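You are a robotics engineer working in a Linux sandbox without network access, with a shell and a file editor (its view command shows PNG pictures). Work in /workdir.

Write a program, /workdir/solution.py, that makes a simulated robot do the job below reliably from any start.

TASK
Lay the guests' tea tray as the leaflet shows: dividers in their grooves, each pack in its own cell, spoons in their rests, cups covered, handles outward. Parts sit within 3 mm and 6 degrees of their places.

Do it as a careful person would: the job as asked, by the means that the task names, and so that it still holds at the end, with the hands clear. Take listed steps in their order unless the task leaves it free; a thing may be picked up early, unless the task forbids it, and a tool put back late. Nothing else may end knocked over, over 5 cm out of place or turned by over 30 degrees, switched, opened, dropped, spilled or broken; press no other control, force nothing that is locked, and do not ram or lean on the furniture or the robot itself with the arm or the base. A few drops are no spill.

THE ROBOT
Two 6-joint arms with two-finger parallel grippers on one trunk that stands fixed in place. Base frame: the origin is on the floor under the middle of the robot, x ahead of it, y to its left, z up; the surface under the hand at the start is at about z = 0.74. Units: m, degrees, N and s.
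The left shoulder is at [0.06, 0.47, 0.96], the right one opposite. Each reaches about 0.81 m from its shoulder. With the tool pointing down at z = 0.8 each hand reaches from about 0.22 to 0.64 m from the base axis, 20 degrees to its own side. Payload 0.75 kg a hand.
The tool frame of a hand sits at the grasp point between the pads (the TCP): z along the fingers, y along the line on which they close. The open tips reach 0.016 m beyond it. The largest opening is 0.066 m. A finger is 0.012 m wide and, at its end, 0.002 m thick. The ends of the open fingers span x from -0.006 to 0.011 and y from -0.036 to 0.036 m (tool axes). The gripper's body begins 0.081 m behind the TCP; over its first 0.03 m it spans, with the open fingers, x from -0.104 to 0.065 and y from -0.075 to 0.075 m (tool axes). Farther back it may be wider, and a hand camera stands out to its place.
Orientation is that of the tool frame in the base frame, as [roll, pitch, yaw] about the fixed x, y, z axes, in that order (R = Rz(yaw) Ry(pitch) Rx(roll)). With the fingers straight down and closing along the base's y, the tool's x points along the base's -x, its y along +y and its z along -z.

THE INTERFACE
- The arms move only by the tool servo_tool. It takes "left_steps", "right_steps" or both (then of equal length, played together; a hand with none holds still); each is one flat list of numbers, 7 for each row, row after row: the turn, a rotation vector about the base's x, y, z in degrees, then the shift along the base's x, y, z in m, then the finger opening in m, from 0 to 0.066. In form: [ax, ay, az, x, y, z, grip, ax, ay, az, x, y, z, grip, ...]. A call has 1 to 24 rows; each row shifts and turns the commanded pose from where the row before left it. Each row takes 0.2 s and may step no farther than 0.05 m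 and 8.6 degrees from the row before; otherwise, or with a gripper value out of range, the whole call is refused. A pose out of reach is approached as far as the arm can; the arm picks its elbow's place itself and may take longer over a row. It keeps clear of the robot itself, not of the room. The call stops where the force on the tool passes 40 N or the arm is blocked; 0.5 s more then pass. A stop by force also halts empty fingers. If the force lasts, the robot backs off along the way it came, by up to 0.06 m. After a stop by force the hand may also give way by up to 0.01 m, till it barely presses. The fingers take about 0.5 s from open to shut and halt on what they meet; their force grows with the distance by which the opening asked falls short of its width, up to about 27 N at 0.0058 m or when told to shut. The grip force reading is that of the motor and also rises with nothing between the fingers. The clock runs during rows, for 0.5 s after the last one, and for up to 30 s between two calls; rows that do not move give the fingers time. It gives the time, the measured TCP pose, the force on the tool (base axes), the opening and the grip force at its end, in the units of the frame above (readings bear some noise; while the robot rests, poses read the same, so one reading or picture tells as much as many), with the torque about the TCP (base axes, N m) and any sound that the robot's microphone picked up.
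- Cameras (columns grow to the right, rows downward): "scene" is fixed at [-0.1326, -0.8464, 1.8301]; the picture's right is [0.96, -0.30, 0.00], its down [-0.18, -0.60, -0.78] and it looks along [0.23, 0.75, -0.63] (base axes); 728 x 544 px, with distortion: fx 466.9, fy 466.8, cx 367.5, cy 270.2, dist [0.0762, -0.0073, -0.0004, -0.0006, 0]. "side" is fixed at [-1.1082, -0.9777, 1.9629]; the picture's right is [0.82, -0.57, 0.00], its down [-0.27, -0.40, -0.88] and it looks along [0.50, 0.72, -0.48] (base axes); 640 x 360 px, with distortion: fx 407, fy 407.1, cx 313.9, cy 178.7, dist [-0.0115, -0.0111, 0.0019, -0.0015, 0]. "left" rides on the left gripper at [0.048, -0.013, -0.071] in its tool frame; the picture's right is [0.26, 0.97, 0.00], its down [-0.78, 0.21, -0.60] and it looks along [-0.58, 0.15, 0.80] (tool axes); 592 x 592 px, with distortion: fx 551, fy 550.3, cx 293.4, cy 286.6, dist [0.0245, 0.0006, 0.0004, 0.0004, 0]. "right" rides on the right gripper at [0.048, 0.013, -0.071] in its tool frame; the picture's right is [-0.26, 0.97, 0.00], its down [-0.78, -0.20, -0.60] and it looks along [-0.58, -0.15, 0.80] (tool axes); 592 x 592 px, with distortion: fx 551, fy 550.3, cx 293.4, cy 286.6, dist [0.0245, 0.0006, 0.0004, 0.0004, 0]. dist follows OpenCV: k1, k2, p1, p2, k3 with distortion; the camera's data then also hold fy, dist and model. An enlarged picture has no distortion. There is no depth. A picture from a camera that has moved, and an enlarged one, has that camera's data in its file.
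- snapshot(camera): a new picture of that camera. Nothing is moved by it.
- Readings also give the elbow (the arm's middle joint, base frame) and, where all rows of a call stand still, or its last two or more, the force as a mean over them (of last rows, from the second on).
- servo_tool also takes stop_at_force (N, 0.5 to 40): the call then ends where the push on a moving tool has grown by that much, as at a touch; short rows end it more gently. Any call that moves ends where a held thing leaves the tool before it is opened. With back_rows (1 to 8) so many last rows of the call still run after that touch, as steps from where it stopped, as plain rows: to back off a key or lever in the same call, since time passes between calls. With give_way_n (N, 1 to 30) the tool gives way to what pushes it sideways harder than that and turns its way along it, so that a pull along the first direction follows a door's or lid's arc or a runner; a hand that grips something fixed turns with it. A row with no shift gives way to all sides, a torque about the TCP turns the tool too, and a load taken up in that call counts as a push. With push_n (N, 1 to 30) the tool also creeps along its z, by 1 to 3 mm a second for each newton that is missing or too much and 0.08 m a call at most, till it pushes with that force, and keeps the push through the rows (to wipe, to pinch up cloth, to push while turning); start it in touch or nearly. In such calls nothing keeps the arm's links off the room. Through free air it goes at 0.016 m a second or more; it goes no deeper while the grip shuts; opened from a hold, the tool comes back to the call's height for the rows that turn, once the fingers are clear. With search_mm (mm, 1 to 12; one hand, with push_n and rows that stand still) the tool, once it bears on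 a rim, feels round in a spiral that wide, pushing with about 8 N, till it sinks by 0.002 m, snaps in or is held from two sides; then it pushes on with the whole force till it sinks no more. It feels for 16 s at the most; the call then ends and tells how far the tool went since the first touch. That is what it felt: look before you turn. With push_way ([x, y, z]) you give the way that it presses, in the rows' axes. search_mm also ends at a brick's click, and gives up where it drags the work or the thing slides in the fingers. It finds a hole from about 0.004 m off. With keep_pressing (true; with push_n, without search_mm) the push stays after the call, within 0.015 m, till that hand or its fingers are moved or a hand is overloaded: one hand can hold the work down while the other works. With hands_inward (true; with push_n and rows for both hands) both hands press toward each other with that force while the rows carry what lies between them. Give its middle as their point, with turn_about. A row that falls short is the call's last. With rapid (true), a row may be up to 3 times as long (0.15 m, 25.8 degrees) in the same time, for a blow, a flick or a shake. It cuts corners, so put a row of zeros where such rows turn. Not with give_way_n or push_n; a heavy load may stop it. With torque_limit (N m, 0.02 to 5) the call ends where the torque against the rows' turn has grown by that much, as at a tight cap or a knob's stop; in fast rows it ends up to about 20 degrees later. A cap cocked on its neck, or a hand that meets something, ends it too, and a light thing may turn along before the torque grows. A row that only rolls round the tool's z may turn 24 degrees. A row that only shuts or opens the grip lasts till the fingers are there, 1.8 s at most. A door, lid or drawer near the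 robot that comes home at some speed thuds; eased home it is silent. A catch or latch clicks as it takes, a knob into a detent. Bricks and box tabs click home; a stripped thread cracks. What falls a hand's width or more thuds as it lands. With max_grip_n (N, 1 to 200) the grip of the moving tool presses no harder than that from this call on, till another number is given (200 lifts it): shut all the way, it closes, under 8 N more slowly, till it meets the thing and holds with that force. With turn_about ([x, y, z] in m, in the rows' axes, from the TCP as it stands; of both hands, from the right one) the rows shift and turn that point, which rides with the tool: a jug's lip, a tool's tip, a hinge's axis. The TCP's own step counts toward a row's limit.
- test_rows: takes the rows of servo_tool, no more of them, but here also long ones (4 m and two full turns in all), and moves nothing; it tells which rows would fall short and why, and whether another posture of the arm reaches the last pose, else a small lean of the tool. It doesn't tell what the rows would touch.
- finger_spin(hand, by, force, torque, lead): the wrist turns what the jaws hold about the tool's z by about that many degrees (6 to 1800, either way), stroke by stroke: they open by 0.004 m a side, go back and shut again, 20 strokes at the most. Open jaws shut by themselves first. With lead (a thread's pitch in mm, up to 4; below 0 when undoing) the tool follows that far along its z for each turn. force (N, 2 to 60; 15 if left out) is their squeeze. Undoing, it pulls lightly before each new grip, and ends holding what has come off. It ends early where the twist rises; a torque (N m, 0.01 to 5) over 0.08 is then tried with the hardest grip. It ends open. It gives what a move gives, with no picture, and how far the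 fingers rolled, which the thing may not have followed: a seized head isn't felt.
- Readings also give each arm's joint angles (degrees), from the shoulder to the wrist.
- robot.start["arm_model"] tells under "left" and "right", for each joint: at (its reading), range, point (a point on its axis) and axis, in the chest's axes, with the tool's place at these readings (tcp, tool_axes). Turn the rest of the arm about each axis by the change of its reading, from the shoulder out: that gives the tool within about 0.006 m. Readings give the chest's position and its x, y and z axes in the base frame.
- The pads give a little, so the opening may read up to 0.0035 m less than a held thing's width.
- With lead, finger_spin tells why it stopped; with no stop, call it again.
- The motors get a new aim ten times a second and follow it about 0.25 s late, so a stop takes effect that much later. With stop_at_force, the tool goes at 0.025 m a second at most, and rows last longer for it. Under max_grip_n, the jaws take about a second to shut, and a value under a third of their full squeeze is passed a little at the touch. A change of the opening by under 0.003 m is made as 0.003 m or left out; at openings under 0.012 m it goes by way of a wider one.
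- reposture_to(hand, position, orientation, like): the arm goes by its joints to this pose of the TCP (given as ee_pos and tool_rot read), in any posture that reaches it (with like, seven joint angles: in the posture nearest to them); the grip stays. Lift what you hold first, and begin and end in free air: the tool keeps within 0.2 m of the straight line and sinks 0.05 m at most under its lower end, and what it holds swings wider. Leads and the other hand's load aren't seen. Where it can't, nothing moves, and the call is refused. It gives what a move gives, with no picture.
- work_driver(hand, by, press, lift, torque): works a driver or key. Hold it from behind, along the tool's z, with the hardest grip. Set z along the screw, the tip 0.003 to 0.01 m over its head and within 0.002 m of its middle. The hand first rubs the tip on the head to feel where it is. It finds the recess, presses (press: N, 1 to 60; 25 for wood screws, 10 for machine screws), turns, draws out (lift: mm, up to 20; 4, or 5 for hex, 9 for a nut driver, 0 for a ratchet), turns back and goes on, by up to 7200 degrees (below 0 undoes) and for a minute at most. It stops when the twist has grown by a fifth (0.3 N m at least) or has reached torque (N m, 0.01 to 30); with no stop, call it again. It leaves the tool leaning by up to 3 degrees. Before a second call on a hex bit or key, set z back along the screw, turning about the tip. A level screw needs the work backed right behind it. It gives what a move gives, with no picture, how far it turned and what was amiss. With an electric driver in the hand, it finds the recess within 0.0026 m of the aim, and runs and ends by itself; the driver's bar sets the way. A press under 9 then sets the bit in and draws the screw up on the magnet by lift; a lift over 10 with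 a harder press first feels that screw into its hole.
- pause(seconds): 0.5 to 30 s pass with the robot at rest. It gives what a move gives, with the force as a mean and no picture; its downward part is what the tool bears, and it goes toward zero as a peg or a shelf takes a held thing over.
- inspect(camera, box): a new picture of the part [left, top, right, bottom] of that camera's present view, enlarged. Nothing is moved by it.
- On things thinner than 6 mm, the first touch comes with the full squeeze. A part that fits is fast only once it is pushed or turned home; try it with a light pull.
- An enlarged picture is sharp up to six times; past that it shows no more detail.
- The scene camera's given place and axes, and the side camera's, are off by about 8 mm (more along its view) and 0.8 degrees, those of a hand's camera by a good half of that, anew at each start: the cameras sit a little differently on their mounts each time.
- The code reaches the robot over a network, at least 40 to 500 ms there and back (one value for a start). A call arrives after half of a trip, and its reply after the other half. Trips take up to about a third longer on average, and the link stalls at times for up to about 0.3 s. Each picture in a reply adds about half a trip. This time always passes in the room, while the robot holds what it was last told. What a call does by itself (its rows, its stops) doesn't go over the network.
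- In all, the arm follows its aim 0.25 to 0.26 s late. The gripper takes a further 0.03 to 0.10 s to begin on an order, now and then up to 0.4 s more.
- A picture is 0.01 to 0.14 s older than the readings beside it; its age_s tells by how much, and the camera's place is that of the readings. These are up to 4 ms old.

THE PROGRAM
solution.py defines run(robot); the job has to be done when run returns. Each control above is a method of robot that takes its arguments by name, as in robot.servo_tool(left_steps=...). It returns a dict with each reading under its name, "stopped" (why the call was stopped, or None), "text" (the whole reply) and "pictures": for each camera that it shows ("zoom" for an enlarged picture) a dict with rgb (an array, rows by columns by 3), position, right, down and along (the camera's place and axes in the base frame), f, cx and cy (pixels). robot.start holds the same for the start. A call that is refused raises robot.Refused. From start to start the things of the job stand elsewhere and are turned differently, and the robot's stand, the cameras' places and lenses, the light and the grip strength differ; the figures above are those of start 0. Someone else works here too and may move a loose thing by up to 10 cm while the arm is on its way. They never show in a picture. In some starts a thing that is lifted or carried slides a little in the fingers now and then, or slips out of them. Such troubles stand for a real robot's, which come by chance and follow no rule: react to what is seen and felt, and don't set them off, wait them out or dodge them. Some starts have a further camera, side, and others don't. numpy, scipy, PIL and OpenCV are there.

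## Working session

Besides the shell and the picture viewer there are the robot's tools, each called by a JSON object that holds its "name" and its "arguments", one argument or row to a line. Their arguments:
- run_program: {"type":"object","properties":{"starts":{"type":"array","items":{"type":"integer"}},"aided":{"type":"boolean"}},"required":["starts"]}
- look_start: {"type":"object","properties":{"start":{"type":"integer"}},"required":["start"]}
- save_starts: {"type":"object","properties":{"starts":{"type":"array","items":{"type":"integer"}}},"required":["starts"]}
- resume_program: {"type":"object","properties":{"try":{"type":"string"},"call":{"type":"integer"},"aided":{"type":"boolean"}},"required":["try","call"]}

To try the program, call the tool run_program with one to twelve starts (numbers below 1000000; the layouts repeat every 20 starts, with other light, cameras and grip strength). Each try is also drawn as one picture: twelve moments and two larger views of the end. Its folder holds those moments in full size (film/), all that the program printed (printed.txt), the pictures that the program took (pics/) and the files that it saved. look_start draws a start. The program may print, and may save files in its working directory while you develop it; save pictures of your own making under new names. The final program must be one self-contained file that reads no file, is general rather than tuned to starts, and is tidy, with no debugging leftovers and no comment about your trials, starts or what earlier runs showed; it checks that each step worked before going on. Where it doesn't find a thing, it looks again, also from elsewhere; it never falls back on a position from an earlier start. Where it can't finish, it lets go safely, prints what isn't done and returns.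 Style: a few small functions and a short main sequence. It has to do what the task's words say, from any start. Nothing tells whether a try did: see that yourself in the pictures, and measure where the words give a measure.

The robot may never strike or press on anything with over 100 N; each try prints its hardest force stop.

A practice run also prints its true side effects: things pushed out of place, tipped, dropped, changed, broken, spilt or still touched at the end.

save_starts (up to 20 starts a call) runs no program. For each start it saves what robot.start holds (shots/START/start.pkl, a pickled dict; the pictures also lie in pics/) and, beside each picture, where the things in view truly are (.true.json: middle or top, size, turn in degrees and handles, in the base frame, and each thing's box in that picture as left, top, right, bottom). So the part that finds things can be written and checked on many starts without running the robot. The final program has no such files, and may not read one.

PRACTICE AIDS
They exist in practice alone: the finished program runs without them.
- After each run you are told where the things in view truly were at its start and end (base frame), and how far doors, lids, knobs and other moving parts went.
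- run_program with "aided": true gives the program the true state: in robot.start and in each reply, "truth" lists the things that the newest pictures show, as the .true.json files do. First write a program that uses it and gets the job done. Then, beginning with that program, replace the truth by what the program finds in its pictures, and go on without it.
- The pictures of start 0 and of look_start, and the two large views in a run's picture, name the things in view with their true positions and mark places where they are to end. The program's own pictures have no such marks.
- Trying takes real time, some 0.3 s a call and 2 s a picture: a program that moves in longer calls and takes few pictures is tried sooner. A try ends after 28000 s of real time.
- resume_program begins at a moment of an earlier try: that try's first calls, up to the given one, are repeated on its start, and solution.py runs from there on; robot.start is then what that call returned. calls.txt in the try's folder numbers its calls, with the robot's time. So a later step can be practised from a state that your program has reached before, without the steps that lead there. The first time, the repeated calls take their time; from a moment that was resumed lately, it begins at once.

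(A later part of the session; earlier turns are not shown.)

```bash
cd /workdir && cat src/g_find.py src/i_world.py
```

```text
# ---------------------------------------------------------------- finding the parts

class Kind:
    """What parts of one kind share.

    rests: the ways it can lie. twins: its symmetry. squeeze: the grip's force. rim: how far it goes into its place.
    holds: grips as width, frames whose y is the closing line, the point pinched (millimetres) and a cost.
    """

    def __init__(self, shape, rests, twins, squeeze, rim, holds):
        self.shape, self.twins, self.squeeze, self.rim, self.holds = shape, np.array(twins), squeeze, rim * MM, holds
        low, high = shape.corners.min(0), shape.corners.max(0)
        self.middle, self.thin = np.array([0, 0, high[2] / 2]), min(high - low) < 6 * MM
        self.rests = np.array(rests) @ shift(*-self.middle)
        self.rests[:, 2, 3] -= moved(self.rests, shape.corners)[..., 2].min(1)
        cloud = np.random.default_rng(0).uniform(low, high, (1500, 3))
        self.inside = cloud[shape.depth(cloud) > 0][:120]


UPRIGHT, HALF_TURNS, ANY_TURN = np.eye(4), turn("z", [0, 180]), turn("z", range(0, 360, 15))
ALONG, ACROSS = turn("z", [0]), turn("z", [90])
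DIVIDERS = Kind(DIVIDER, turn("y", [90]), [*HALF_TURNS, *HALF_TURNS @ shift(z=48 * MM) @ turn("y", 180)], 27, 30,
                [(56.5, ALONG, (0, 0, 41), 0), (56.5, ALONG, (0, 0, 44), 0.5), (3.7, ACROSS, (0, 0, 41), 3),
                 (48, turn("x", [90]), (0, 21, 24), 3)])
PACKS = Kind(PACK, [UPRIGHT, turn("y", 90), turn("x", 90)], HALF_TURNS, 20, 48,
             [(48, ALONG, (0, 0, 50), 0), (48, ALONG, (0, 0, 58), 0.3), (48, ALONG, (0, 0, 33), 0.5),
              (32, ACROSS, (0, 0, 52), 1), (32, ACROSS, (0, 0, 60), 1.3)])
BOTTLES = Kind(BOTTLE, turn("y", [0, 90]), ANY_TURN, 27, 10,
               [(52.2, ALONG, (0, 0, 85), 0), (30, ALONG, (0, 0, 135), 2)])
MILKS = Kind(MILK, turn("y", [0, 80, 180]), ANY_TURN, 14, 10,
             [(34.5, ALONG, (0, 0, 19), 0), (34.5, ALONG, (0, 0, 23), 0.4), (32.5, ALONG, (0, 0, 12), 3)])
SPOONS = Kind(SPOON, turn("y", [0, 180, 90, 270]), [UPRIGHT], 27, 6,
              [*[(9, ACROSS @ HALF_TURNS, (0, y, 3), cost) for y, cost in ((0, 0), (-10, 0.2), (-22, 0.8))],
               (3, turn("x", [90, 270]), (0, 0, 1.5), 3)])
CUPS = Kind(CUP, turn("x", [0, 90, 180]) @ turn("z", [0, -33, 0]), [UPRIGHT], 27, 10, [(60, ANY_TURN, (0, 0, 52), 0)])
COVERS = Kind(COVER, turn("y", [0, 140]), ANY_TURN, 27, 6,
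              [(16, ALONG, (0, 0, 22), 0), (16, ALONG, (0, 0, 25), 0.5), (62, ALONG, (0, 0, 7), 8)])

Step = collections.namedtuple("Step", "names kind colours side places")


def places(*rows):
    return [shift(x * MM, y * MM, z * MM) @ turn("z", yaw) for x, y, z, yaw in rows]


STEPS = [  # the leaflet's steps; places in the tray's frame
    Step(["divider"] * 3, DIVIDERS, ["wood"] * 3, "left", places(*[(x, 76, 20, 0) for x in (-114, -76, -38)])),
    Step(["green tea", "breakfast tea", "coffee", "sugar"], PACKS, ["green", "red", "purple", "yellow"], "left",
         places(*[(x, 76, 20, 0) for x in (-133, -95, -57, -19)])),
    Step(["bottle"], BOTTLES, ["blue and white"], "right", places((110, 68, 10, 0))),
    Step(["milk"] * 2, MILKS, ["blue and white"] * 2, "left", places((0, -18, 10, 0), (0, -78, 10, 0))),
    Step(["spoon"] * 2, SPOONS, ["white"] * 2, "right", places((-50, -45.5, 32, 0), (50, -45.5, 32, 0))),
    Step(["cup"] * 2, CUPS, ["white"] * 2, "right", places((-108, -40, 10, 180), (108, -40, 10, 0))),
    Step(["cover"] * 2, COVERS, ["teal"] * 2, "right", places((-108, -40, 70, 0), (108, -40, 70, 0)))]


def likely_spots(kind, colour, views, points, others):
    """Where a patch of the colour and of about the part's size stands out, the clearest first."""
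    spots, size = [], np.sqrt(kind.inside[:, :2].var(0).mean()) / 0.005
    for rest in kind.rests[:2]:
        height, capped = moved(rest, kind.inside)[:, 2].max(), colour == "blue and white" and rest[2, 2] == 1
        share = np.float32(votes(views, "blue" if capped else colour, points + (0, 0, height * (1 if capped else 0.6))))
        contrast = cv2.GaussianBlur(share, (0, 0), 0.7 * size) - cv2.GaussianBlur(share, (0, 0), 2 * size)
        peaks = (contrast == cv2.dilate(contrast, np.ones((7, 7)))) & (contrast > 0.04)
        spots += zip(contrast[peaks] * (1 + capped), points[peaks])
    kept = []
    for _, spot in sorted(spots, key=lambda s: -s[0]):
        above = spot + np.outer((0.01, 0.025), (0, 0, 1))
        taken = any(shape.depth(moved(inv(T), above)).max() > -4 * MM for shape, T, _ in others)
        if not taken and all(norm(spot - other) > 0.012 for other in kept):
            kept.append(spot)
    return kept


def apart(kind, A, B):
    """How far the shape moves from one pose to another, its symmetry aside."""
    return norm(moved(A @ kind.twins, kind.inside[:30]) - moved(B, kind.inside[:30])).mean(-1).min()


def distinct(kind, poses):
    kept = []
    for T in poses:
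        if all(apart(kind, T, other) > 3 * MM for other in kept):
            kept.append(T)
    return kept


def best_views(views, point, count):
    """Near views of a point, from directions well apart."""
    views, chosen = [v for v in views if v.shows(v.project(point + 0.015 * np.r_[np.eye(3), -np.eye(3)])).all()], []
    while views and len(chosen) < count:
        rays = np.array([view.pose[:3, 3] - point for view in chosen + views])
        gaps = norm(unit(rays[len(chosen):, None]) - unit(rays[:len(chosen)])).min(1, initial=1)
        chosen.append(views.pop(np.argmax((0.15 + gaps) / norm(rays[len(chosen):]))))
    return chosen


def turned_to_handle(T, views, others):
    def likeness(T):
        edges = fit(CUP_HANDLE, T, views, (1.5,), spread((0.1, 0.1, 3), 0.1), [*others, (CUP, T, -2 * MM)])[1]
        return edges + 0.5 * votes(views, "white", moved(T, CUP_HANDLE.corners[::6])).mean()
    return max(T @ turn("z", range(0, 360, 8)), key=likeness)


def turned_to_label(T, views, others):
    """A pack bears its lettering on the upper half of its narrow faces."""
    def lettering(T):
        total = 0.0
        for view, s in itertools.product(views, (-1, 1)):
            face = T @ shift(y=s * 24 * MM) @ turn("x", 90)
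            points, eye = moved(face, grid((-0.012, 0.0121), (0.037, 0.0591), 0.001)), view.pose[:3, 3]
            few = points[::6, ::6].reshape(-1, 3)
            hidden = any(shape.hides(moved(inv(at), few), moved(inv(at), eye[None])[0], 0).any()
                         for shape, at, _ in others)
            if unit(eye - face[:3, 3]) @ T[:3, 1] * s > 0.15 and view.shows(view.project(points)).all() and not hidden:
                patch = cv2.remap(view.rgb, np.float32(view.project(points)), None, cv2.INTER_LINEAR).mean(2)
                total += (patch - cv2.blur(patch, (7, 1))).std() / (patch.mean() + 10)
        return total
    return max(T, T @ shift(z=66 * MM) @ turn("x", 180), key=lettering)


def scored(kind, colour, views, T, others):
    """A pose's score from its edges and its colour, and the pose itself with its handle or label turned right."""
    if kind is CUPS:
        T = turned_to_handle(T, views, others)
    if kind is PACKS:
        T = turned_to_label(T, views, others)
    T, edges, _ = fit(kind.shape, T, views, (2, 1, 1), spread(4, 3), others)
    return edges * np.sqrt(votes(views, colour, moved(T, kind.inside)).mean()), T


def identify(kind, colour, all_views, spot, others):
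    """The score and the pose of a part that rests on level ground near a spot."""
    views = best_views(all_views, spot + kind.middle / 2, 5)
    if len(views) < 2:
        return 0.0, None
    stencils = [view.stencil(colour) for view in views]
    poses = distinct(kind, (shift(*spot) @ turn("z", range(0, 360, 30))[:, None] @ kind.rests).reshape(-1, 4, 4))
    plain = fit(kind.shape, poses[0], views, (8, 6, 4), spread(4, 6), others)[0]
    for pictures, reaches, count in ((stencils, (10, 7, 4), 10), (stencils, (4, 2), 6), (views, (4, 2, 1, 1), 1)):
        fits = sorted((fit(kind.shape, T, pictures, reaches, spread(6, 6), others) for T in poses), key=lambda f: -f[1])
        poses = distinct(kind, [f[0] for f in fits])[:count] + [plain]
    return scored(kind, colour, best_views(all_views, spot + kind.middle / 2, 9), poses[0], others)


def strange_edges(views, points):
    """For each point, how well pairs of views agree that an edge lies there which nothing known accounts for."""
    values, seen = np.swapaxes([view.sample(view.maps["strange"], points) for view in views], 0, 1)
    return (values.sum(0) ** 2 - (values ** 2).sum(0)) / (seen.sum(0) * (seen.sum(0) - 1) + 3)


def likely_poses(kind, colour, views, terrain, area):
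    """Poses of any height and tilt in which a part's sharp edges meet strange ones: random throws, then climbing.

    The bottle has few sharp edges, so its blue cap stands in for them.
    """
    step, rng = 2.5 * MM, np.random.default_rng(0)
    layers = [grid(*area, step, TABLE + z) for z in np.arange(-2 * step, 0.1 + kind.middle[2], step)]
    free = np.pad(np.dstack([terrain.lack(p[..., None, :], 0) < 4 * MM for p in layers])[1:-1, 1:-1, 1:-1], 1)
    if kind is BOTTLES:
        rims, edges = BOTTLE.hulls[1], np.float32(free * np.dstack([votes(views, "blue", p) for p in layers]))
    else:
        rims = kind.shape.edges[kind.shape.edges[:, 12] > 0, :3]
        edges = np.float32(free * np.dstack([strange_edges(views, p) for p in layers]))
        edges = np.maximum(edges - gaussian_filter(edges, 4), 0)
    tint = np.float32(free * np.dstack([votes(views, colour, p) for p in layers]))
    probes = np.float32((np.r_[np.resize(rng.permutation(rims), (48, 3)), kind.inside[:16]] - kind.middle) / step)

    def scores(x, field):
        R = np.float32(Rotation.from_quat(x[:, :4]).as_matrix())
        at = probes @ R.swapaxes(1, 2) + np.float32(x[:, None, 4:] + 0.5)
        at = np.ravel_multi_index(np.int32(at).T, field.shape, mode="clip")
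        return field.take(at[:48]).mean(0) * np.sqrt(tint.take(at[48:]).mean(0) + 0.1)

    soft, throws = gaussian_filter(edges, 1.2), []
    odds = np.float64(edges ** 2 * (gaussian_filter(tint, 2) + 0.05)).ravel() + 1e-12
    for _ in range(20):
        R, anchors = Rotation.random(20000, rng), rng.choice(edges.size, 20000, p=odds / odds.sum())
        middles = np.transpose(np.unravel_index(anchors, edges.shape)) - R.apply(rng.choice(probes[:48], len(R)))
        x = np.c_[R.as_quat(), middles]
        throws.append(x[scores(x, soft).argsort()[-400:]])
    x = np.vstack(throws)
    x = x[np.argsort(-scores(x, soft))]
    x = x[np.sort(np.unique(np.c_[x[:, 4:6] // 8, np.arange(len(x)) % 12], axis=0, return_index=True)[1])[:900]]
    for field, stride in ((soft, 1.5), (soft, 0.7), (gaussian_filter(edges, 0.6), 0.4)):
        best = scores(x, field)
        for _ in range(50):
            y = x + stride * rng.uniform(size=(len(x), 1)) * rng.normal(size=x.shape) * np.repeat((0.04, 1), (4, 3))
            new = scores(y, field)
            x, best = np.where((new > best)[:, None], y, x), np.maximum(new, best)
    poses = []
    while len(x) and len(poses) < 16:
        top = x[best.argmax()]
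        T = pose(Rotation.from_quat(top[:4]).as_matrix(), layers[0][0, 0] + step * top[4:])
        poses.append(T @ shift(*-kind.middle))
        x, best = (values[norm(x[:, 4:] - top[4:]) > 5] for values in (x, best))
    return poses


def best_of_look_alikes(kind, views, T, others):
    """The best fit from all the turns of a pose that show much the same outline."""
    rolls = turn("y", range(0, 360, 30))
    turns = [*rolls, *turn("z", 180) @ rolls, turn("x", 90), turn("z", 90)]
    poses = distinct(kind, T @ shift(*kind.middle) @ turns @ shift(*-kind.middle))
    fits = [fit(kind.shape, T, views, (8, 5, 3, 2, 1, 1), spread(8, 4), others) for T in poses]
    return max(fits, key=lambda f: f[1])[0]


# ---------------------------------------------------------------- what is known of the table

GOOD, SURE = 0.36, 0.45
SEARCH_AREA = (0.24, 0.72), (-0.52, 0.66)
SEARCH_POINTS = list(itertools.product((0.37, 0.58), (-0.39, -0.17, 0.06, 0.29, 0.52)))


def stands_on(slab, at, T):
    return (abs((inv(at) @ T)[:2, 3]) < slab.corners[:, :2].max(0)).all()


class Part:
    """A part with its pose (None while it is held or lost) and the place in the tray that it has been given."""

    def __init__(self, name, step, colour):
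        self.name, self.kind, self.colour = name, step.kind, colour
        self.pose = self.place = None
        self.last_seen, self.given_up = np.array([0.5, -SIGN[step.side] * 0.35]), False

    def lose(self):
        self.last_seen, self.pose, self.place = self.pose[:2, 3], None, None


class Job:
    """The arms, where the tray, the boards and the parts are, and which places are in doubt."""

    def __init__(self, robot):
        self.arms = [Arm(robot, side) for side in SIGN]
        self.arms[0].partner, self.arms[1].partner = self.arms[::-1]
        self.parts = [Part(name, step, colour) for step in STEPS for name, colour in zip(step.names, step.colours)]
        self.fixtures, self.doubts, self.shunned, self.patience = [], [], [], 25
        self.ground = np.full(np.round(np.ptp(AREA, axis=1) / MM).astype(int), np.float32(TABLE))
        self.drawn_to = np.eye(4)

    @property
    def tray(self):
        return self.fixtures[0][1]

    def places(self, kind):
        return [self.tray @ place for step in STEPS if step.kind is kind for place in step.places]

    def standing(self, but=None):
        return [(part.kind.shape, part.pose) for part in self.parts if part is not but and part.pose is not None]

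    def terrain(self, but=None):
        return Terrain(self.ground, self.fixtures + self.standing(but), self.shunned)

    def around(self, point, but=None):
        """The things that may hide something at a point."""
        return [(shape, T, -0.4 * MM) for shape, T in self.fixtures + self.standing(but)
                if norm(T[:2, 3] - point[:2]) < shape.radius + 0.1]

    def move_fixture(self, k, T):
        """Notes a new pose of the tray or a board, and of what stands on it."""
        shape, old = self.fixtures[k]
        T = shift(*T[:2, 3], TABLE) @ turn("z", heading(T))
        for part in self.parts:
            if part.pose is not None and stands_on(shape, old, part.pose):
                part.pose = T @ inv(old) @ part.pose
        self.fixtures[k] = shape, T


def home(arm):
    return shift(0.25, -SIGN[arm.side] * 0.45, 1.08) @ turn("y", 180)


def park(arm, terrain):
    arm.gap = OPEN
    if arm.adrift or norm((arm.tool - home(arm))[:3, 3]) > 0.04:
        arm.follow(route(arm, home(arm), terrain, hand(66)))
        arm.jump(home(arm))


def travel(job, arm, goal, load=()):
    """Takes the tool to a pose over everything, after the other hand has made room."""
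    terrain = job.terrain()
    park(arm.partner, terrain)
    body = np.vstack([hand(round(arm.width / MM)), load]) if len(load) else hand(66)
    arm.follow(route(arm, goal, terrain, body), 0.7 if len(load) else 1)
    if arm.adrift:
        arm.jump(goal)


def look_round(arm, earlier):
    """Views of the arm's side of the table from directions that the earlier ones lack."""
    points, views = grid((0.27, 0.74), (-0.12, 0.64) if arm.side == "left" else (-0.5, 0.25), 0.05, TABLE + 0.04), []
    for _ in range(9):
        arm.move(best_outlook(arm, points.reshape(-1, 3), earlier + views, 0.38), 1)
        views.append(arm.look())
    arm.move(home(arm), 1)
    return views


def survey(job):
    """Looks over the whole table with both hands until they are calibrated on what they see."""
    views = []
    for arm in job.arms:
        arm.jump(home(arm))
    for _ in range(3):
        for arm in job.arms:
            views += look_round(arm, [view for view in views if view.arm is arm])
            calibrate_camera(arm, [view for view in views if view.arm is arm])
        align_views(job.arms, views)
        job.fixtures = find_fixtures(views)
        for reaches, freedom in STAGES:
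            job.fixtures, misfit = bundle(job.arms, views, job.fixtures, reaches, freedom)
        note("calibrated", misfit, job.tray[:2, 3], heading(job.tray))  #D
        if misfit < 1.35:
            break
    return views


def resting_poses(job, part, views, area):
    """Scored poses of a part: in its stands or places if it is thin, else on level ground where its colour shows."""
    kind, known = part.kind, [(shape, T, 0) for shape, T in job.standing()]
    if not kind.thin:
        for spot in likely_spots(kind, part.colour, views, job.terrain().supports(area, 0.005), known)[:12]:
            yield identify(kind, part.colour, views, spot, known)
        return
    stands = (job.fixtures[1][1] @ shift(np.array([-75, 0, 75]) * MM, 0, 8 * MM) if kind is DIVIDERS
              else job.fixtures[2][1] @ shift(np.array([-90, -35]) * MM, -76 * MM, 20 * MM))
    for T in [*stands, *job.places(kind)]:
        if all(norm(T[:3, 3] - other[:3, 3]) > 0.012 for _, other, _ in known):
            near = best_views(views, T[:3, 3], 8)
            T, score, _ = fit(kind.shape, T, near, (6, 4, 2, 1, 1), spread(2, 3), job.around(T[:3, 3]))
            yield score * (score > SURE), T


def fallen_poses(job, part, views, area):
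    """Scored poses of a part that may lie in any way, the best first. Wood, and what is mostly hidden, count less."""
    kind, found = part.kind, []
    for view in views:
        view.mark_strange(job.fixtures, job.standing())
    fits = [fit(kind.shape, T, views, (8, 5, 3, 2), spread(8, 4), job.around(T[:3, 3]))
            for T in likely_poses(kind, part.colour, views, job.terrain(), area)]
    fits.sort(key=lambda f: -f[1] * strange_edges(views, moved(f[0], kind.shape.edges[:, :3])).mean())
    for T, _, _ in fits[:3]:
        others = job.around(T[:3, 3])
        score, T = scored(kind, part.colour, views, best_of_look_alikes(kind, views, T, others), others)
        shown, whole = (sum(len(view.outline(kind.shape, T, hiding)[0]) for view in views) for hiding in (others, ()))
        found.append((score * min(1, shown / (0.55 * whole + 1)) - 0.1 * (part.colour == "wood"), T))
    note(" fallen", part.name, *["%.2f %s %.0f" % (s, (T[:3, 3] * 1e3).round(), tilt(T)) for s, T in found])  #D
    return sorted(found, key=lambda f: -f[0])


def overlaps(job, kind, T):
    return any(shape.depth(moved(inv(other) @ T, kind.inside)).max() >= 3 * MM for shape, other in job.standing())


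def locate_lost(job, search, views, area, enough):
    for part in sorted(job.parts, key=lambda part: part.kind is MILKS):
        for score, T in search(job, part, views, area) if part.pose is None else ():
            if score > enough and not overlaps(job, part.kind, T):
                part.pose = T
                note(" located", part.name, score, T[:3, 3] * 1e3, tilt(T))  #D
                break


def look_over(job, area):
    """New views of an area, by the hand on whose side it lies."""
    arm, views = job.arms[int(np.mean(area[1]) < 0.04)], []
    arm.gap, points = OPEN, grid(*area, 0.03, TABLE + 0.03).reshape(-1, 3)
    for _ in range(4 if all(part.pose is not None or part.given_up for part in job.parts) else 6):
        travel(job, arm, best_outlook(arm, points, views, 0.28))
        views.append(arm.look())
    return views


def refind_fixture(job, k, views):
    """Fits the tray or a board to views of it, wherever near its last place it now stands."""
    (shape, old), others = job.fixtures[k], [(shape, T, 1.5 * MM) for shape, T in job.standing()]
    ys, yaws = old[1, 3] + np.array([-0.12, 0.12]), heading(old) + np.arange(-30, 31, 2)
    rough = find_slab(views, shape, ys, yaws, job.fixtures[:k] + job.fixtures[k + 1:])
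    on_table = spread((0.01, 0.01, 4), (10, 10, 0.05))
    fits = [fit(shape, T, views, (12, 8, 5, 3, 2, 1, 1), on_table, others) for T in (old, rough)]
    T, score, _ = max(fits, key=lambda f: f[1])
    note(" fixture", k, [round(f[1], 2) for f in fits], dp(old, T))  #D
    if score > 0.3:
        job.move_fixture(k, T)


def tell_spoon_faces(job, arm, part):
    """Only enlarged views show which face of a spoon is up."""
    others, views = job.around(part.pose[:3, 3], part), []
    for _ in range(4):
        travel(job, arm, best_vantage(arm, [(SPOON, part.pose, 0)], others, views))
        views.append(arm.look(moved(part.pose, 1.3 * SPOON.corners)))

    def likeness(T):
        return sum(fit_about(SPOON, T, [view], (18, 12, 7, 4, 2, 2), spread(4, 2), others)[1] for view in views)
    note(" faces", tilt(part.pose), likeness(part.pose), likeness(part.pose @ shift(z=3 * MM) @ turn("y", 180)))  #D
    part.pose = max(part.pose, part.pose @ shift(z=3 * MM) @ turn("y", 180), key=likeness)


def enclosed(job, part):
    """A divider beside a pack, or a cup under its cover, shows too little of itself to be checked again."""
    later = [other.place for other in job.parts
             if other.place is not None and (part.kind, other.kind) in ((DIVIDERS, PACKS), (CUPS, COVERS))]
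    return part.place is not None and any(norm((place - part.place)[:2, 3]) < 0.02 for place in later)


def review(job, point):
    """Looks over the surroundings of a point anew and brings up to date whatever stands there."""
    note("REVIEW", np.array(point))  #D
    area = np.array([np.clip(point[k] + np.array([-0.15, 0.15]), *SEARCH_AREA[k]) for k in (0, 1)])
    views, (low, high) = look_over(job, area), area.T
    for k, (_, T) in enumerate(job.fixtures):
        if (abs(T[:2, 3] - (low + high) / 2) < (high - low) / 2 + 0.06).all():
            refind_fixture(job, k, views)
    for part in job.parts[::-1]:
        inside = part.pose is not None and ((low < part.pose[:2, 3]) & (part.pose[:2, 3] < high)).all()
        if inside and not enclosed(job, part):
            confirm(job, part, views)
    lost = [part for part in job.parts if part.pose is None]
    locate_lost(job, fallen_poses, views, area, 0.41)
    locate_lost(job, resting_poses, views, area, GOOD)
    for part in lost:
        if part.kind is SPOONS and part.pose is not None:
            tell_spoon_faces(job, views[0].arm, part)
    keep("job", state(job))  #D


def confirm(job, part, views, rise=2):
    """Fits a part anew. If it should be in plain sight and is not there, it counts as lost."""
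    shape, others = part.kind.shape, job.around(part.pose[:3, 3], part)
    reaches = (10, 6, 3, 2, 1.5) if len(views) == 1 else (5, 3, 2, 1, 1)
    freedom = spread(1, np.where(abs(part.pose[2, :3]) > 0.9, rise, 2))
    T, score, _ = fit(shape, part.pose, views, reaches, freedom, others)
    samples = sum(len(view.outline(shape, T, others)[0]) for view in views)
    note("  confirm", part.name, score, samples, dp(part.pose, T))  #D
    if score > 0.3:
        part.pose = T
    elif samples > 30:
        part.lose()
    return score > 0.3


def recover(job):
    """Looks anew at each doubtful place, then farther and farther round for whatever is lost."""
    while job.doubts:
        point = job.doubts[0]
        job.doubts = [other for other in job.doubts if norm(other - point) > 0.06]
        review(job, point)
    for part in job.parts:
        for point in sorted(SEARCH_POINTS, key=lambda point: norm(point - part.last_seen)):
            if part.pose is None and not part.given_up:
                review(job, point)
        part.given_up = part.pose is None


def take_stock(job):
    """Finds everything on the table, and marks what else stands there as an obstacle."""
    views = survey(job)
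    locate_lost(job, resting_poses, views, SEARCH_AREA, SURE)
    job.ground = bare_ground(views, job.fixtures + job.standing())
    recover(job)
    job.ground = bare_ground(views, job.fixtures + job.standing())
    keep("job", state(job))  #D
```

```bash
cd /workdir && cat src/j_job.py
```

```text
# ---------------------------------------------------------------- handling

SEARCH_OFFSETS = [turn("z", 137.5 * k)[:2, 0] * 0.55 * MM * k ** 0.5 for k in range(15)]


def holding(arm, carry):
    return arm.gap == 0 and abs(arm.width / MM - carry.width) < min(4.5, 0.6 * carry.width)


def let_go(arm, width):
    arm.set_gap(opening(width) * MM)
    arm.move(arm.tool @ shift(z=-BACK))


def pick(job, part, carry):
    """Takes a part up; gives its pose in the tool's frame."""
    arm, above = carry.arm, carry.start @ carry.grip @ shift(z=-BACK)
    part.pose, arm.gap = carry.start, opening(carry.width) * MM
    travel(job, arm, above)
    for back in (0.03, 0):
        if not confirm(job, part, [arm.look()]) or apart(part.kind, carry.start, part.pose) > 6 * MM:
            arm.move(above)
            raise Trouble("it is not where it was", carry.start)
        tool = part.pose @ carry.grip @ shift(z=-back)
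        arm.move(tool)
        arm.trim(PINCH, moved(tool, PINCH[None])[0], (2 if back else 1) * MM, tries=4)
    if carry.press:
        arm.dip(PINCH, moved(tool, PINCH[None])[0], carry.press)
    arm.set_gap(0, max_grip_n=part.kind.squeeze)
    off = untwist(inv(arm.tool) @ part.pose @ carry.grip)
    note("  gripped", arm.width * 1e3, dp(np.eye(4), twist(off)))  #D
    part.lose()
    if not holding(arm, carry):
        let_go(arm, carry.width)
        raise Trouble("the grip missed", tool)
    return twist(off * (0, 1, 0, 1, 0, 1)) @ inv(carry.grip)


def held_pose(arm, shape, hold, views, others=()):
    """Where a part sits in the fingers, between which it may have slid or turned."""
    fits = []
    for angle, dz in itertools.product((0, -8, 8, -18, 18), (0, 6 * MM, -6 * MM)):
        slip = shift(*PINCH) @ shift(z=dz) @ turn("y", angle) @ shift(*-PINCH)
        fits.append(fit(shape, arm.tool @ slip @ hold, views, (16, 10, 6, 3, 2, 2), spread(1, 1) * len(views), others))
        if fits[-1][1] > 0.5:
            break
    T, score, _ = max(fits, key=lambda f: f[1])
    note("  held" if len(views) == 1 else "  watched", score, len(fits), dp(arm.tool @ hold, T))  #D
    return inv(arm.tool) @ T if score > 0.25 else hold


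def watched_hold(job, arm, shape, hold):
    """The hold as the other hand's camera finds it from two sides, measured against the tray itself."""
    watcher, views, seen = arm.partner, [], []
    for _ in range(2):
        T = arm.tool @ hold
        others = [(fingers(round(arm.width / MM)), arm.tool, MM), (PALM, arm.tool, 0)]
        others += [(*thing, MM) for thing in job.standing()]
        watcher.move(best_vantage(watcher, [(shape, T, MM), (TRAY, job.tray, 0)], others, views), 1)
        view = watcher.look(np.r_[moved(T, shape.corners), T[:3, 3] + 0.07 * np.r_[np.eye(3), -np.eye(3)]])
        hiding = [*others, (shape, T, 4 * MM)]
        tray, score, _ = fit_about(TRAY, job.tray, [view], (18, 12, 7, 4, 2, 2), spread(0.15, 3), hiding)
        about = shift(*T[:3, 3]) @ turn("z", heading(job.tray))  #D
        note("  tray", score, len(view.outline(TRAY, tray, others)[0]), dp(about, tray @ inv(job.tray) @ about))  #D
        keep("watch", arm.tool, hold, job.tray, arm.width, state(job))  #D
        view.pose = job.tray @ inv(tray) @ view.pose
        views.append(view)
        seen += [(view, arm.tool)] if score > 0.25 else []
    if not seen:
        raise Trouble("the tray is not where it was", job.tray)
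    for view, tool in seen:
        view.pose = arm.tool @ inv(tool) @ view.pose
    return held_pose(arm, shape, hold, [view for view, _ in seen], [*others, (TRAY, job.tray, 0)])


def enter(arm, foot, mouth):
    """Tries gently to pass a point of the held part through a narrow mouth."""
    arm.trim(foot, mouth, 0.35 * MM, 2.3 * MM)
    for more in (0.05, 0.45):
        arm.dip(foot, mouth, 3 * MM, more)
        note("   enter", (moved(arm.tool, foot[None])[0] - mouth) * 1e3, arm.force)  #D
        if moved(arm.tool, foot[None])[0, 2] < mouth[2] - 2.5 * MM:
            return True
    return False


def lower(arm, end, hold):
    """Lowers a held part in short steps; gives the height at which it came to bear."""
    before, height = np.inf, (arm.tool @ hold - end)[2, 3]
    while MM < height < before - MM:
        arm.move(shift(z=max(height - 8 * MM, -3 * MM)) @ end @ inv(hold), 0.3, touching=True)
        before, height = height, (arm.tool @ hold - end)[2, 3]
        note("   lower", dp(end, arm.tool @ hold), arm.force)  #D
    return height


def insert(job, arm, kind, hold, end):
    """Feels a held part into a place of the tray, in a spiral round where it is seen to be."""
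    rim = kind.rim
    for k, offset in enumerate(SEARCH_OFFSETS):
        if k % 3 == 0:
            hold = watched_hold(job, arm, kind.shape, hold)
        if np.degrees(norm(untwist(inv(end) @ arm.tool @ hold)[:3])) > 1.2:
            arm.move(shift(z=rim + 4 * MM) @ end @ inv(hold))
        aim = end @ shift(*offset)
        if enter(arm, hold[:3, 3], aim[:3, 3] + (0, 0, rim)):
            rim = lower(arm, aim, hold)
            note("  lowered to", rim * 1e3, "try", k + 1, dp(end, arm.tool @ hold))  #D
            if rim > 3.5 * MM:
                hold = watched_hold(job, arm, kind.shape, hold)
                rim = (arm.tool @ hold - end)[2, 3]
            if rim < 3.5 * MM:
                return hold
        arm.trim(hold[:3, 3], end[:3, 3] + (0, 0, rim), MM, 3 * MM, 2)
    raise Trouble("it does not go in", end)


def even_out(job, arm, hold, end):
    """Slides a held spoon along its rests, which do not guide it lengthwise."""
    for _ in range(3):
        hold = watched_hold(job, arm, SPOON, hold)
        off = (inv(end) @ arm.tool @ hold)[:3, 3]
        note("  lowered spoon", _, dp(end, arm.tool @ hold))  #D
        if abs(off[1]) < MM and off[2] < 2.5 * MM:
            return
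        arm.trim(hold[:3, 3], end[:3, 3] + (0, 0, MM), 0.4 * MM, tries=6)


def put(job, arm, kind, hold, end):
    """Carries a held part to a place of the tray, to its stand or to level ground."""
    in_tray = any(norm((T - end)[:3, 3]) < 5 * MM for T in job.places(kind))
    rim = kind.rim * in_tray
    travel(job, arm, shift(z=rim + 0.02) @ end @ inv(hold), moved(hold, skin(kind.shape.hulls, 10 * MM)))
    hold = held_pose(arm, kind.shape, hold, [arm.look()])
    arm.move(shift(z=rim + 6 * MM) @ end @ inv(hold))
    if not in_tray:
        lower(arm, end, hold)
    elif kind is SPOONS:
        even_out(job, arm, insert(job, arm, kind, hold, end), end)
    else:
        insert(job, arm, kind, hold, end)


def carry_over(job, part, carry):
    """One carry. If the part cannot be put where it should go, it goes back to where it came from."""
    arm, hold = carry.arm, pick(job, part, carry)
    try:
        put(job, arm, part.kind, hold, carry.end)
    except Trouble:
        note("TROUBLE in put", __import__("sys").exception(), arm.width * 1e3, arm.tool[:3, 3] * 1e3)  #D
        job.doubts.append(arm.tool[:2, 3])
        if holding(arm, carry):
            put(job, arm, part.kind, hold, carry.start)
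            part.pose = carry.start
        raise
    finally:
        let_go(arm, carry.width)
    part.pose = carry.end @ carry.settle
    if not confirm(job, part, [arm.look()], 0.4):
        raise Trouble("it does not stand where it was put", carry.end)
    part.pose = carry.end @ carry.settle


def drag(job, part):
    """Drags a part that no grip fits into the open; tells whether it could. The part is looked for anew."""
    plan = plan_drag(job.arms, part.kind, part.pose, job.terrain(part))
    if plan is not None:
        pull, arm, tool = plan
        note("DRAG", part.name, arm.side, pull * 1e3, part.pose[:3, 3] * 1e3, 180 - tilt(tool))  #D
        travel(job, arm, tool @ shift(z=-BACK))
        arm.set_gap(0)
        try:
            arm.move(shift(z=8 * MM) @ tool)
            arm.trim(TIP, moved(tool, TIP[None])[0], MM, 8 * MM, 4)
            arm.follow([arm.solve(shift(z=-3 * MM) @ tool)], 0.25, touching=True)
            note("  pressed", dp(tool, arm.tool), arm.force)  #D
            arm.follow([arm.solve(shift(*np.linspace(0 * pull, pull, 4).T) @ shift(z=-3 * MM) @ tool)], 0.2, touching=True)
            note("  dragged", dp(shift(*pull) @ tool, arm.tool), arm.force)  #D
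        finally:
            arm.move(arm.tool @ shift(z=-BACK))
            arm.set_gap(OPEN)
    job.doubts.append(part.pose[:2, 3])
    part.lose()
    return plan is not None


def draw_tray(job):
    """Draws the tray nearer by its rim where the arms could not otherwise serve all its places."""
    loose = [(shape, T) for shape, T in job.standing() if not stands_on(TRAY, job.tray, T)]
    plan = plan_pull(job.arms, job.tray, job.terrain(), Terrain(job.ground, job.fixtures[1:] + loose))
    if plan is None:
        return
    pull, arm, grip = plan
    note("pull", pull * 1e3, arm.side, grip[:3, 3] * 1e3, 180 - tilt(grip))  #D
    travel(job, arm, job.tray @ grip @ shift(z=-BACK))
    others = [(*thing, MM) for thing in job.standing()]
    T, score, _ = fit(TRAY, job.tray, [arm.look()], (8, 4, 2, 1, 1), spread(0.2, 1.5), others)
    note("  tray", score, dp(job.tray, T))  #D
    if score < 0.25:
        raise Trouble("the tray is not where it was", job.tray)
    job.move_fixture(0, T)
    arm.gap = 17 * MM
    for back in (0.015, 0):
        arm.move(job.tray @ grip @ shift(z=-back))
        arm.trim(PINCH, moved(job.tray @ grip @ shift(z=-back), PINCH[None])[0], MM, tries=4)
    arm.set_gap(0, max_grip_n=200)
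    note(" rim gripped", arm.width * 1e3)  #D
    start, lag, lead = arm.tool, pull, 0 * pull
    try:
        for _ in range(3):  # the arm is soft, so its aim has to run ahead
            if norm(lag) > 5 * MM:
                way = shift(*np.linspace(pull - lag, pull + lead, 4)[1:].T) @ start
                arm.follow([arm.solve(way)], 0.25, touching=True)
                lag = (pull - (arm.tool - start)[:3, 3]) * (1, 1, 0)
                lead = np.clip(lead + lag, -0.03, 0.03)
                note(" pulled", lag * 1e3, arm.force)  #D
    finally:
        arm.move(arm.tool, 0.3, touching=True)
        job.move_fixture(0, shift(*(arm.tool - start)[:2, 3]) @ job.tray)
        let_go(arm, 6)
    review(job, job.tray[:2, 3])


# ---------------------------------------------------------------- the job

def seated(job, part, place):
    """Whether a part sits in a place. All but the spoons are centred by the place itself."""
    offs = [untwist(inv(job.tray @ place @ twin) @ part.pose) for twin in part.kind.twins]
    off = min(offs, key=lambda x: norm(x[:3]))
    angle = np.degrees(norm(off[:3] * ((1, 0.4, 1) if part.kind is SPOONS else (1, 1, len(offs) <= 4))))
    if norm(off[3:]) < 0.02: note("  off", part.name, off[3:] * 1e3, angle)  #D
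    return norm(off[3:5]) < (2.8 if part.kind is SPOONS else 5) * MM and abs(off[5]) < 4.5 * MM and angle < 4.5


def open_places(job, step):
    """The step's places that are still to be filled, the farthest first. A cover needs its cup."""
    filled = [part.place for part in job.parts if part.place is not None]
    tasks = [(name, place) for name, place in zip(step.names, step.places)
             if not any(place is other for other in filled)
             and (step.kind is not COVERS or any((place == other)[:2, 3].all() for other in filled))]
    return sorted(tasks, key=lambda task: -norm((job.tray @ task[1])[:3, 3] - shoulder(step.side)))


def next_carry(job, step, parts, place):
    """The cheapest way to begin bringing one of these parts to a place."""
    goal = job.tray @ place
    strays = [part for part in parts if stands_on(TRAY, job.tray, part.pose)]
    parts = [part for part in parts if norm((part.pose - goal)[:2, 3]) < 0.03] or strays or parts
    plans = [(plan_carry(job.arms, step.kind, part.pose, goal, [], job.terrain(part)), part) for part in parts]
    if min(carry.cost for carry, _ in plans) > CARRY_COST + 2.5:
        plans = []
        for part in parts:
            others = [T for shape, T in job.standing(part) if shape is step.kind.shape]
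            vacant = [job.tray @ place for _, place in open_places(job, step)]
            vacant = [T for T in vacant if all(norm((T - other)[:2, 3]) > 0.03 for other in others)]
            stops = possible_stops(step.kind, part.pose, vacant, job.tray, job.terrain(part))
            plans.append((plan_carry(job.arms, step.kind, part.pose, goal, stops, job.terrain(part)), part))
    return min(plans, key=lambda plan: plan[0].cost)


def advance(job, step, name, place):
    """Makes one carry toward filling a place; tells whether there is more to do."""
    recover(job)
    free = [part for part in job.parts if part.name == name and part.place is None and part.pose is not None]
    for part in free:
        if seated(job, part, place):
            part.place = place
            return False
    if not free:
        return False
    if norm((job.drawn_to - job.tray)[:2, 3]) > 0.015:
        draw_tray(job)
        job.drawn_to = job.tray
        return True
    carry, part = next_carry(job, step, free, place)
    note("CARRY", name, carry.arm.side, carry.cost, carry.start[:2, 3], tilt(carry.start), carry.end[:2, 3], tilt(carry.end), "lean", 180 - tilt(np.array([carry.start, carry.end]) @ carry.grip), carry.width, "press" * int(carry.press > 0))  #D
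    keep("job", state(job))  #D
    if np.isinf(carry.cost):
        return drag(job, part)
    job.shunned += [carry.start @ carry.grip, carry.end @ carry.grip]
    carry_over(job, part, carry)
    return True


def check(job):
    """Looks the tray over, and frees the places whose parts do not sit as they should."""
    job.doubts.append(job.tray[:2, 3])
    recover(job)
    for part in job.parts:
        if part.place is not None and not seated(job, part, part.place):
            part.place = None


def persist(job, action, *details):
    """Repeats an action while it tells that there is more to do, and after trouble while patience lasts."""
    job.shunned = []
    for _ in range(12):
        try:
            if job.patience == 0 or not action(job, *details):
                return
        except Trouble as trouble:
            note("TROUBLE", details[1:2], trouble)  #D
            job.doubts += [T[:2, 3] for T in trouble.poses]
            job.patience -= 1


def lay(job, step):
    """One step of the leaflet. What its check finds undone gets two more turns."""
    for _ in range(3):
        tasks = open_places(job, step)
        for name, place in tasks:
            persist(job, advance, step, name, place)
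        if tasks:
            persist(job, check)


def run(robot):
    job = Job(robot)
    try:
        take_stock(job)
        for step in 2 * STEPS:  # the second round mends what was disturbed later
            lay(job, step)
        for arm in job.arms:
            park(arm, job.terrain())
    except Trouble as trouble:
        print("Stopped:", trouble)
    for part in job.parts:
        if part.place is None:
            print("Not done:", part.name)
```

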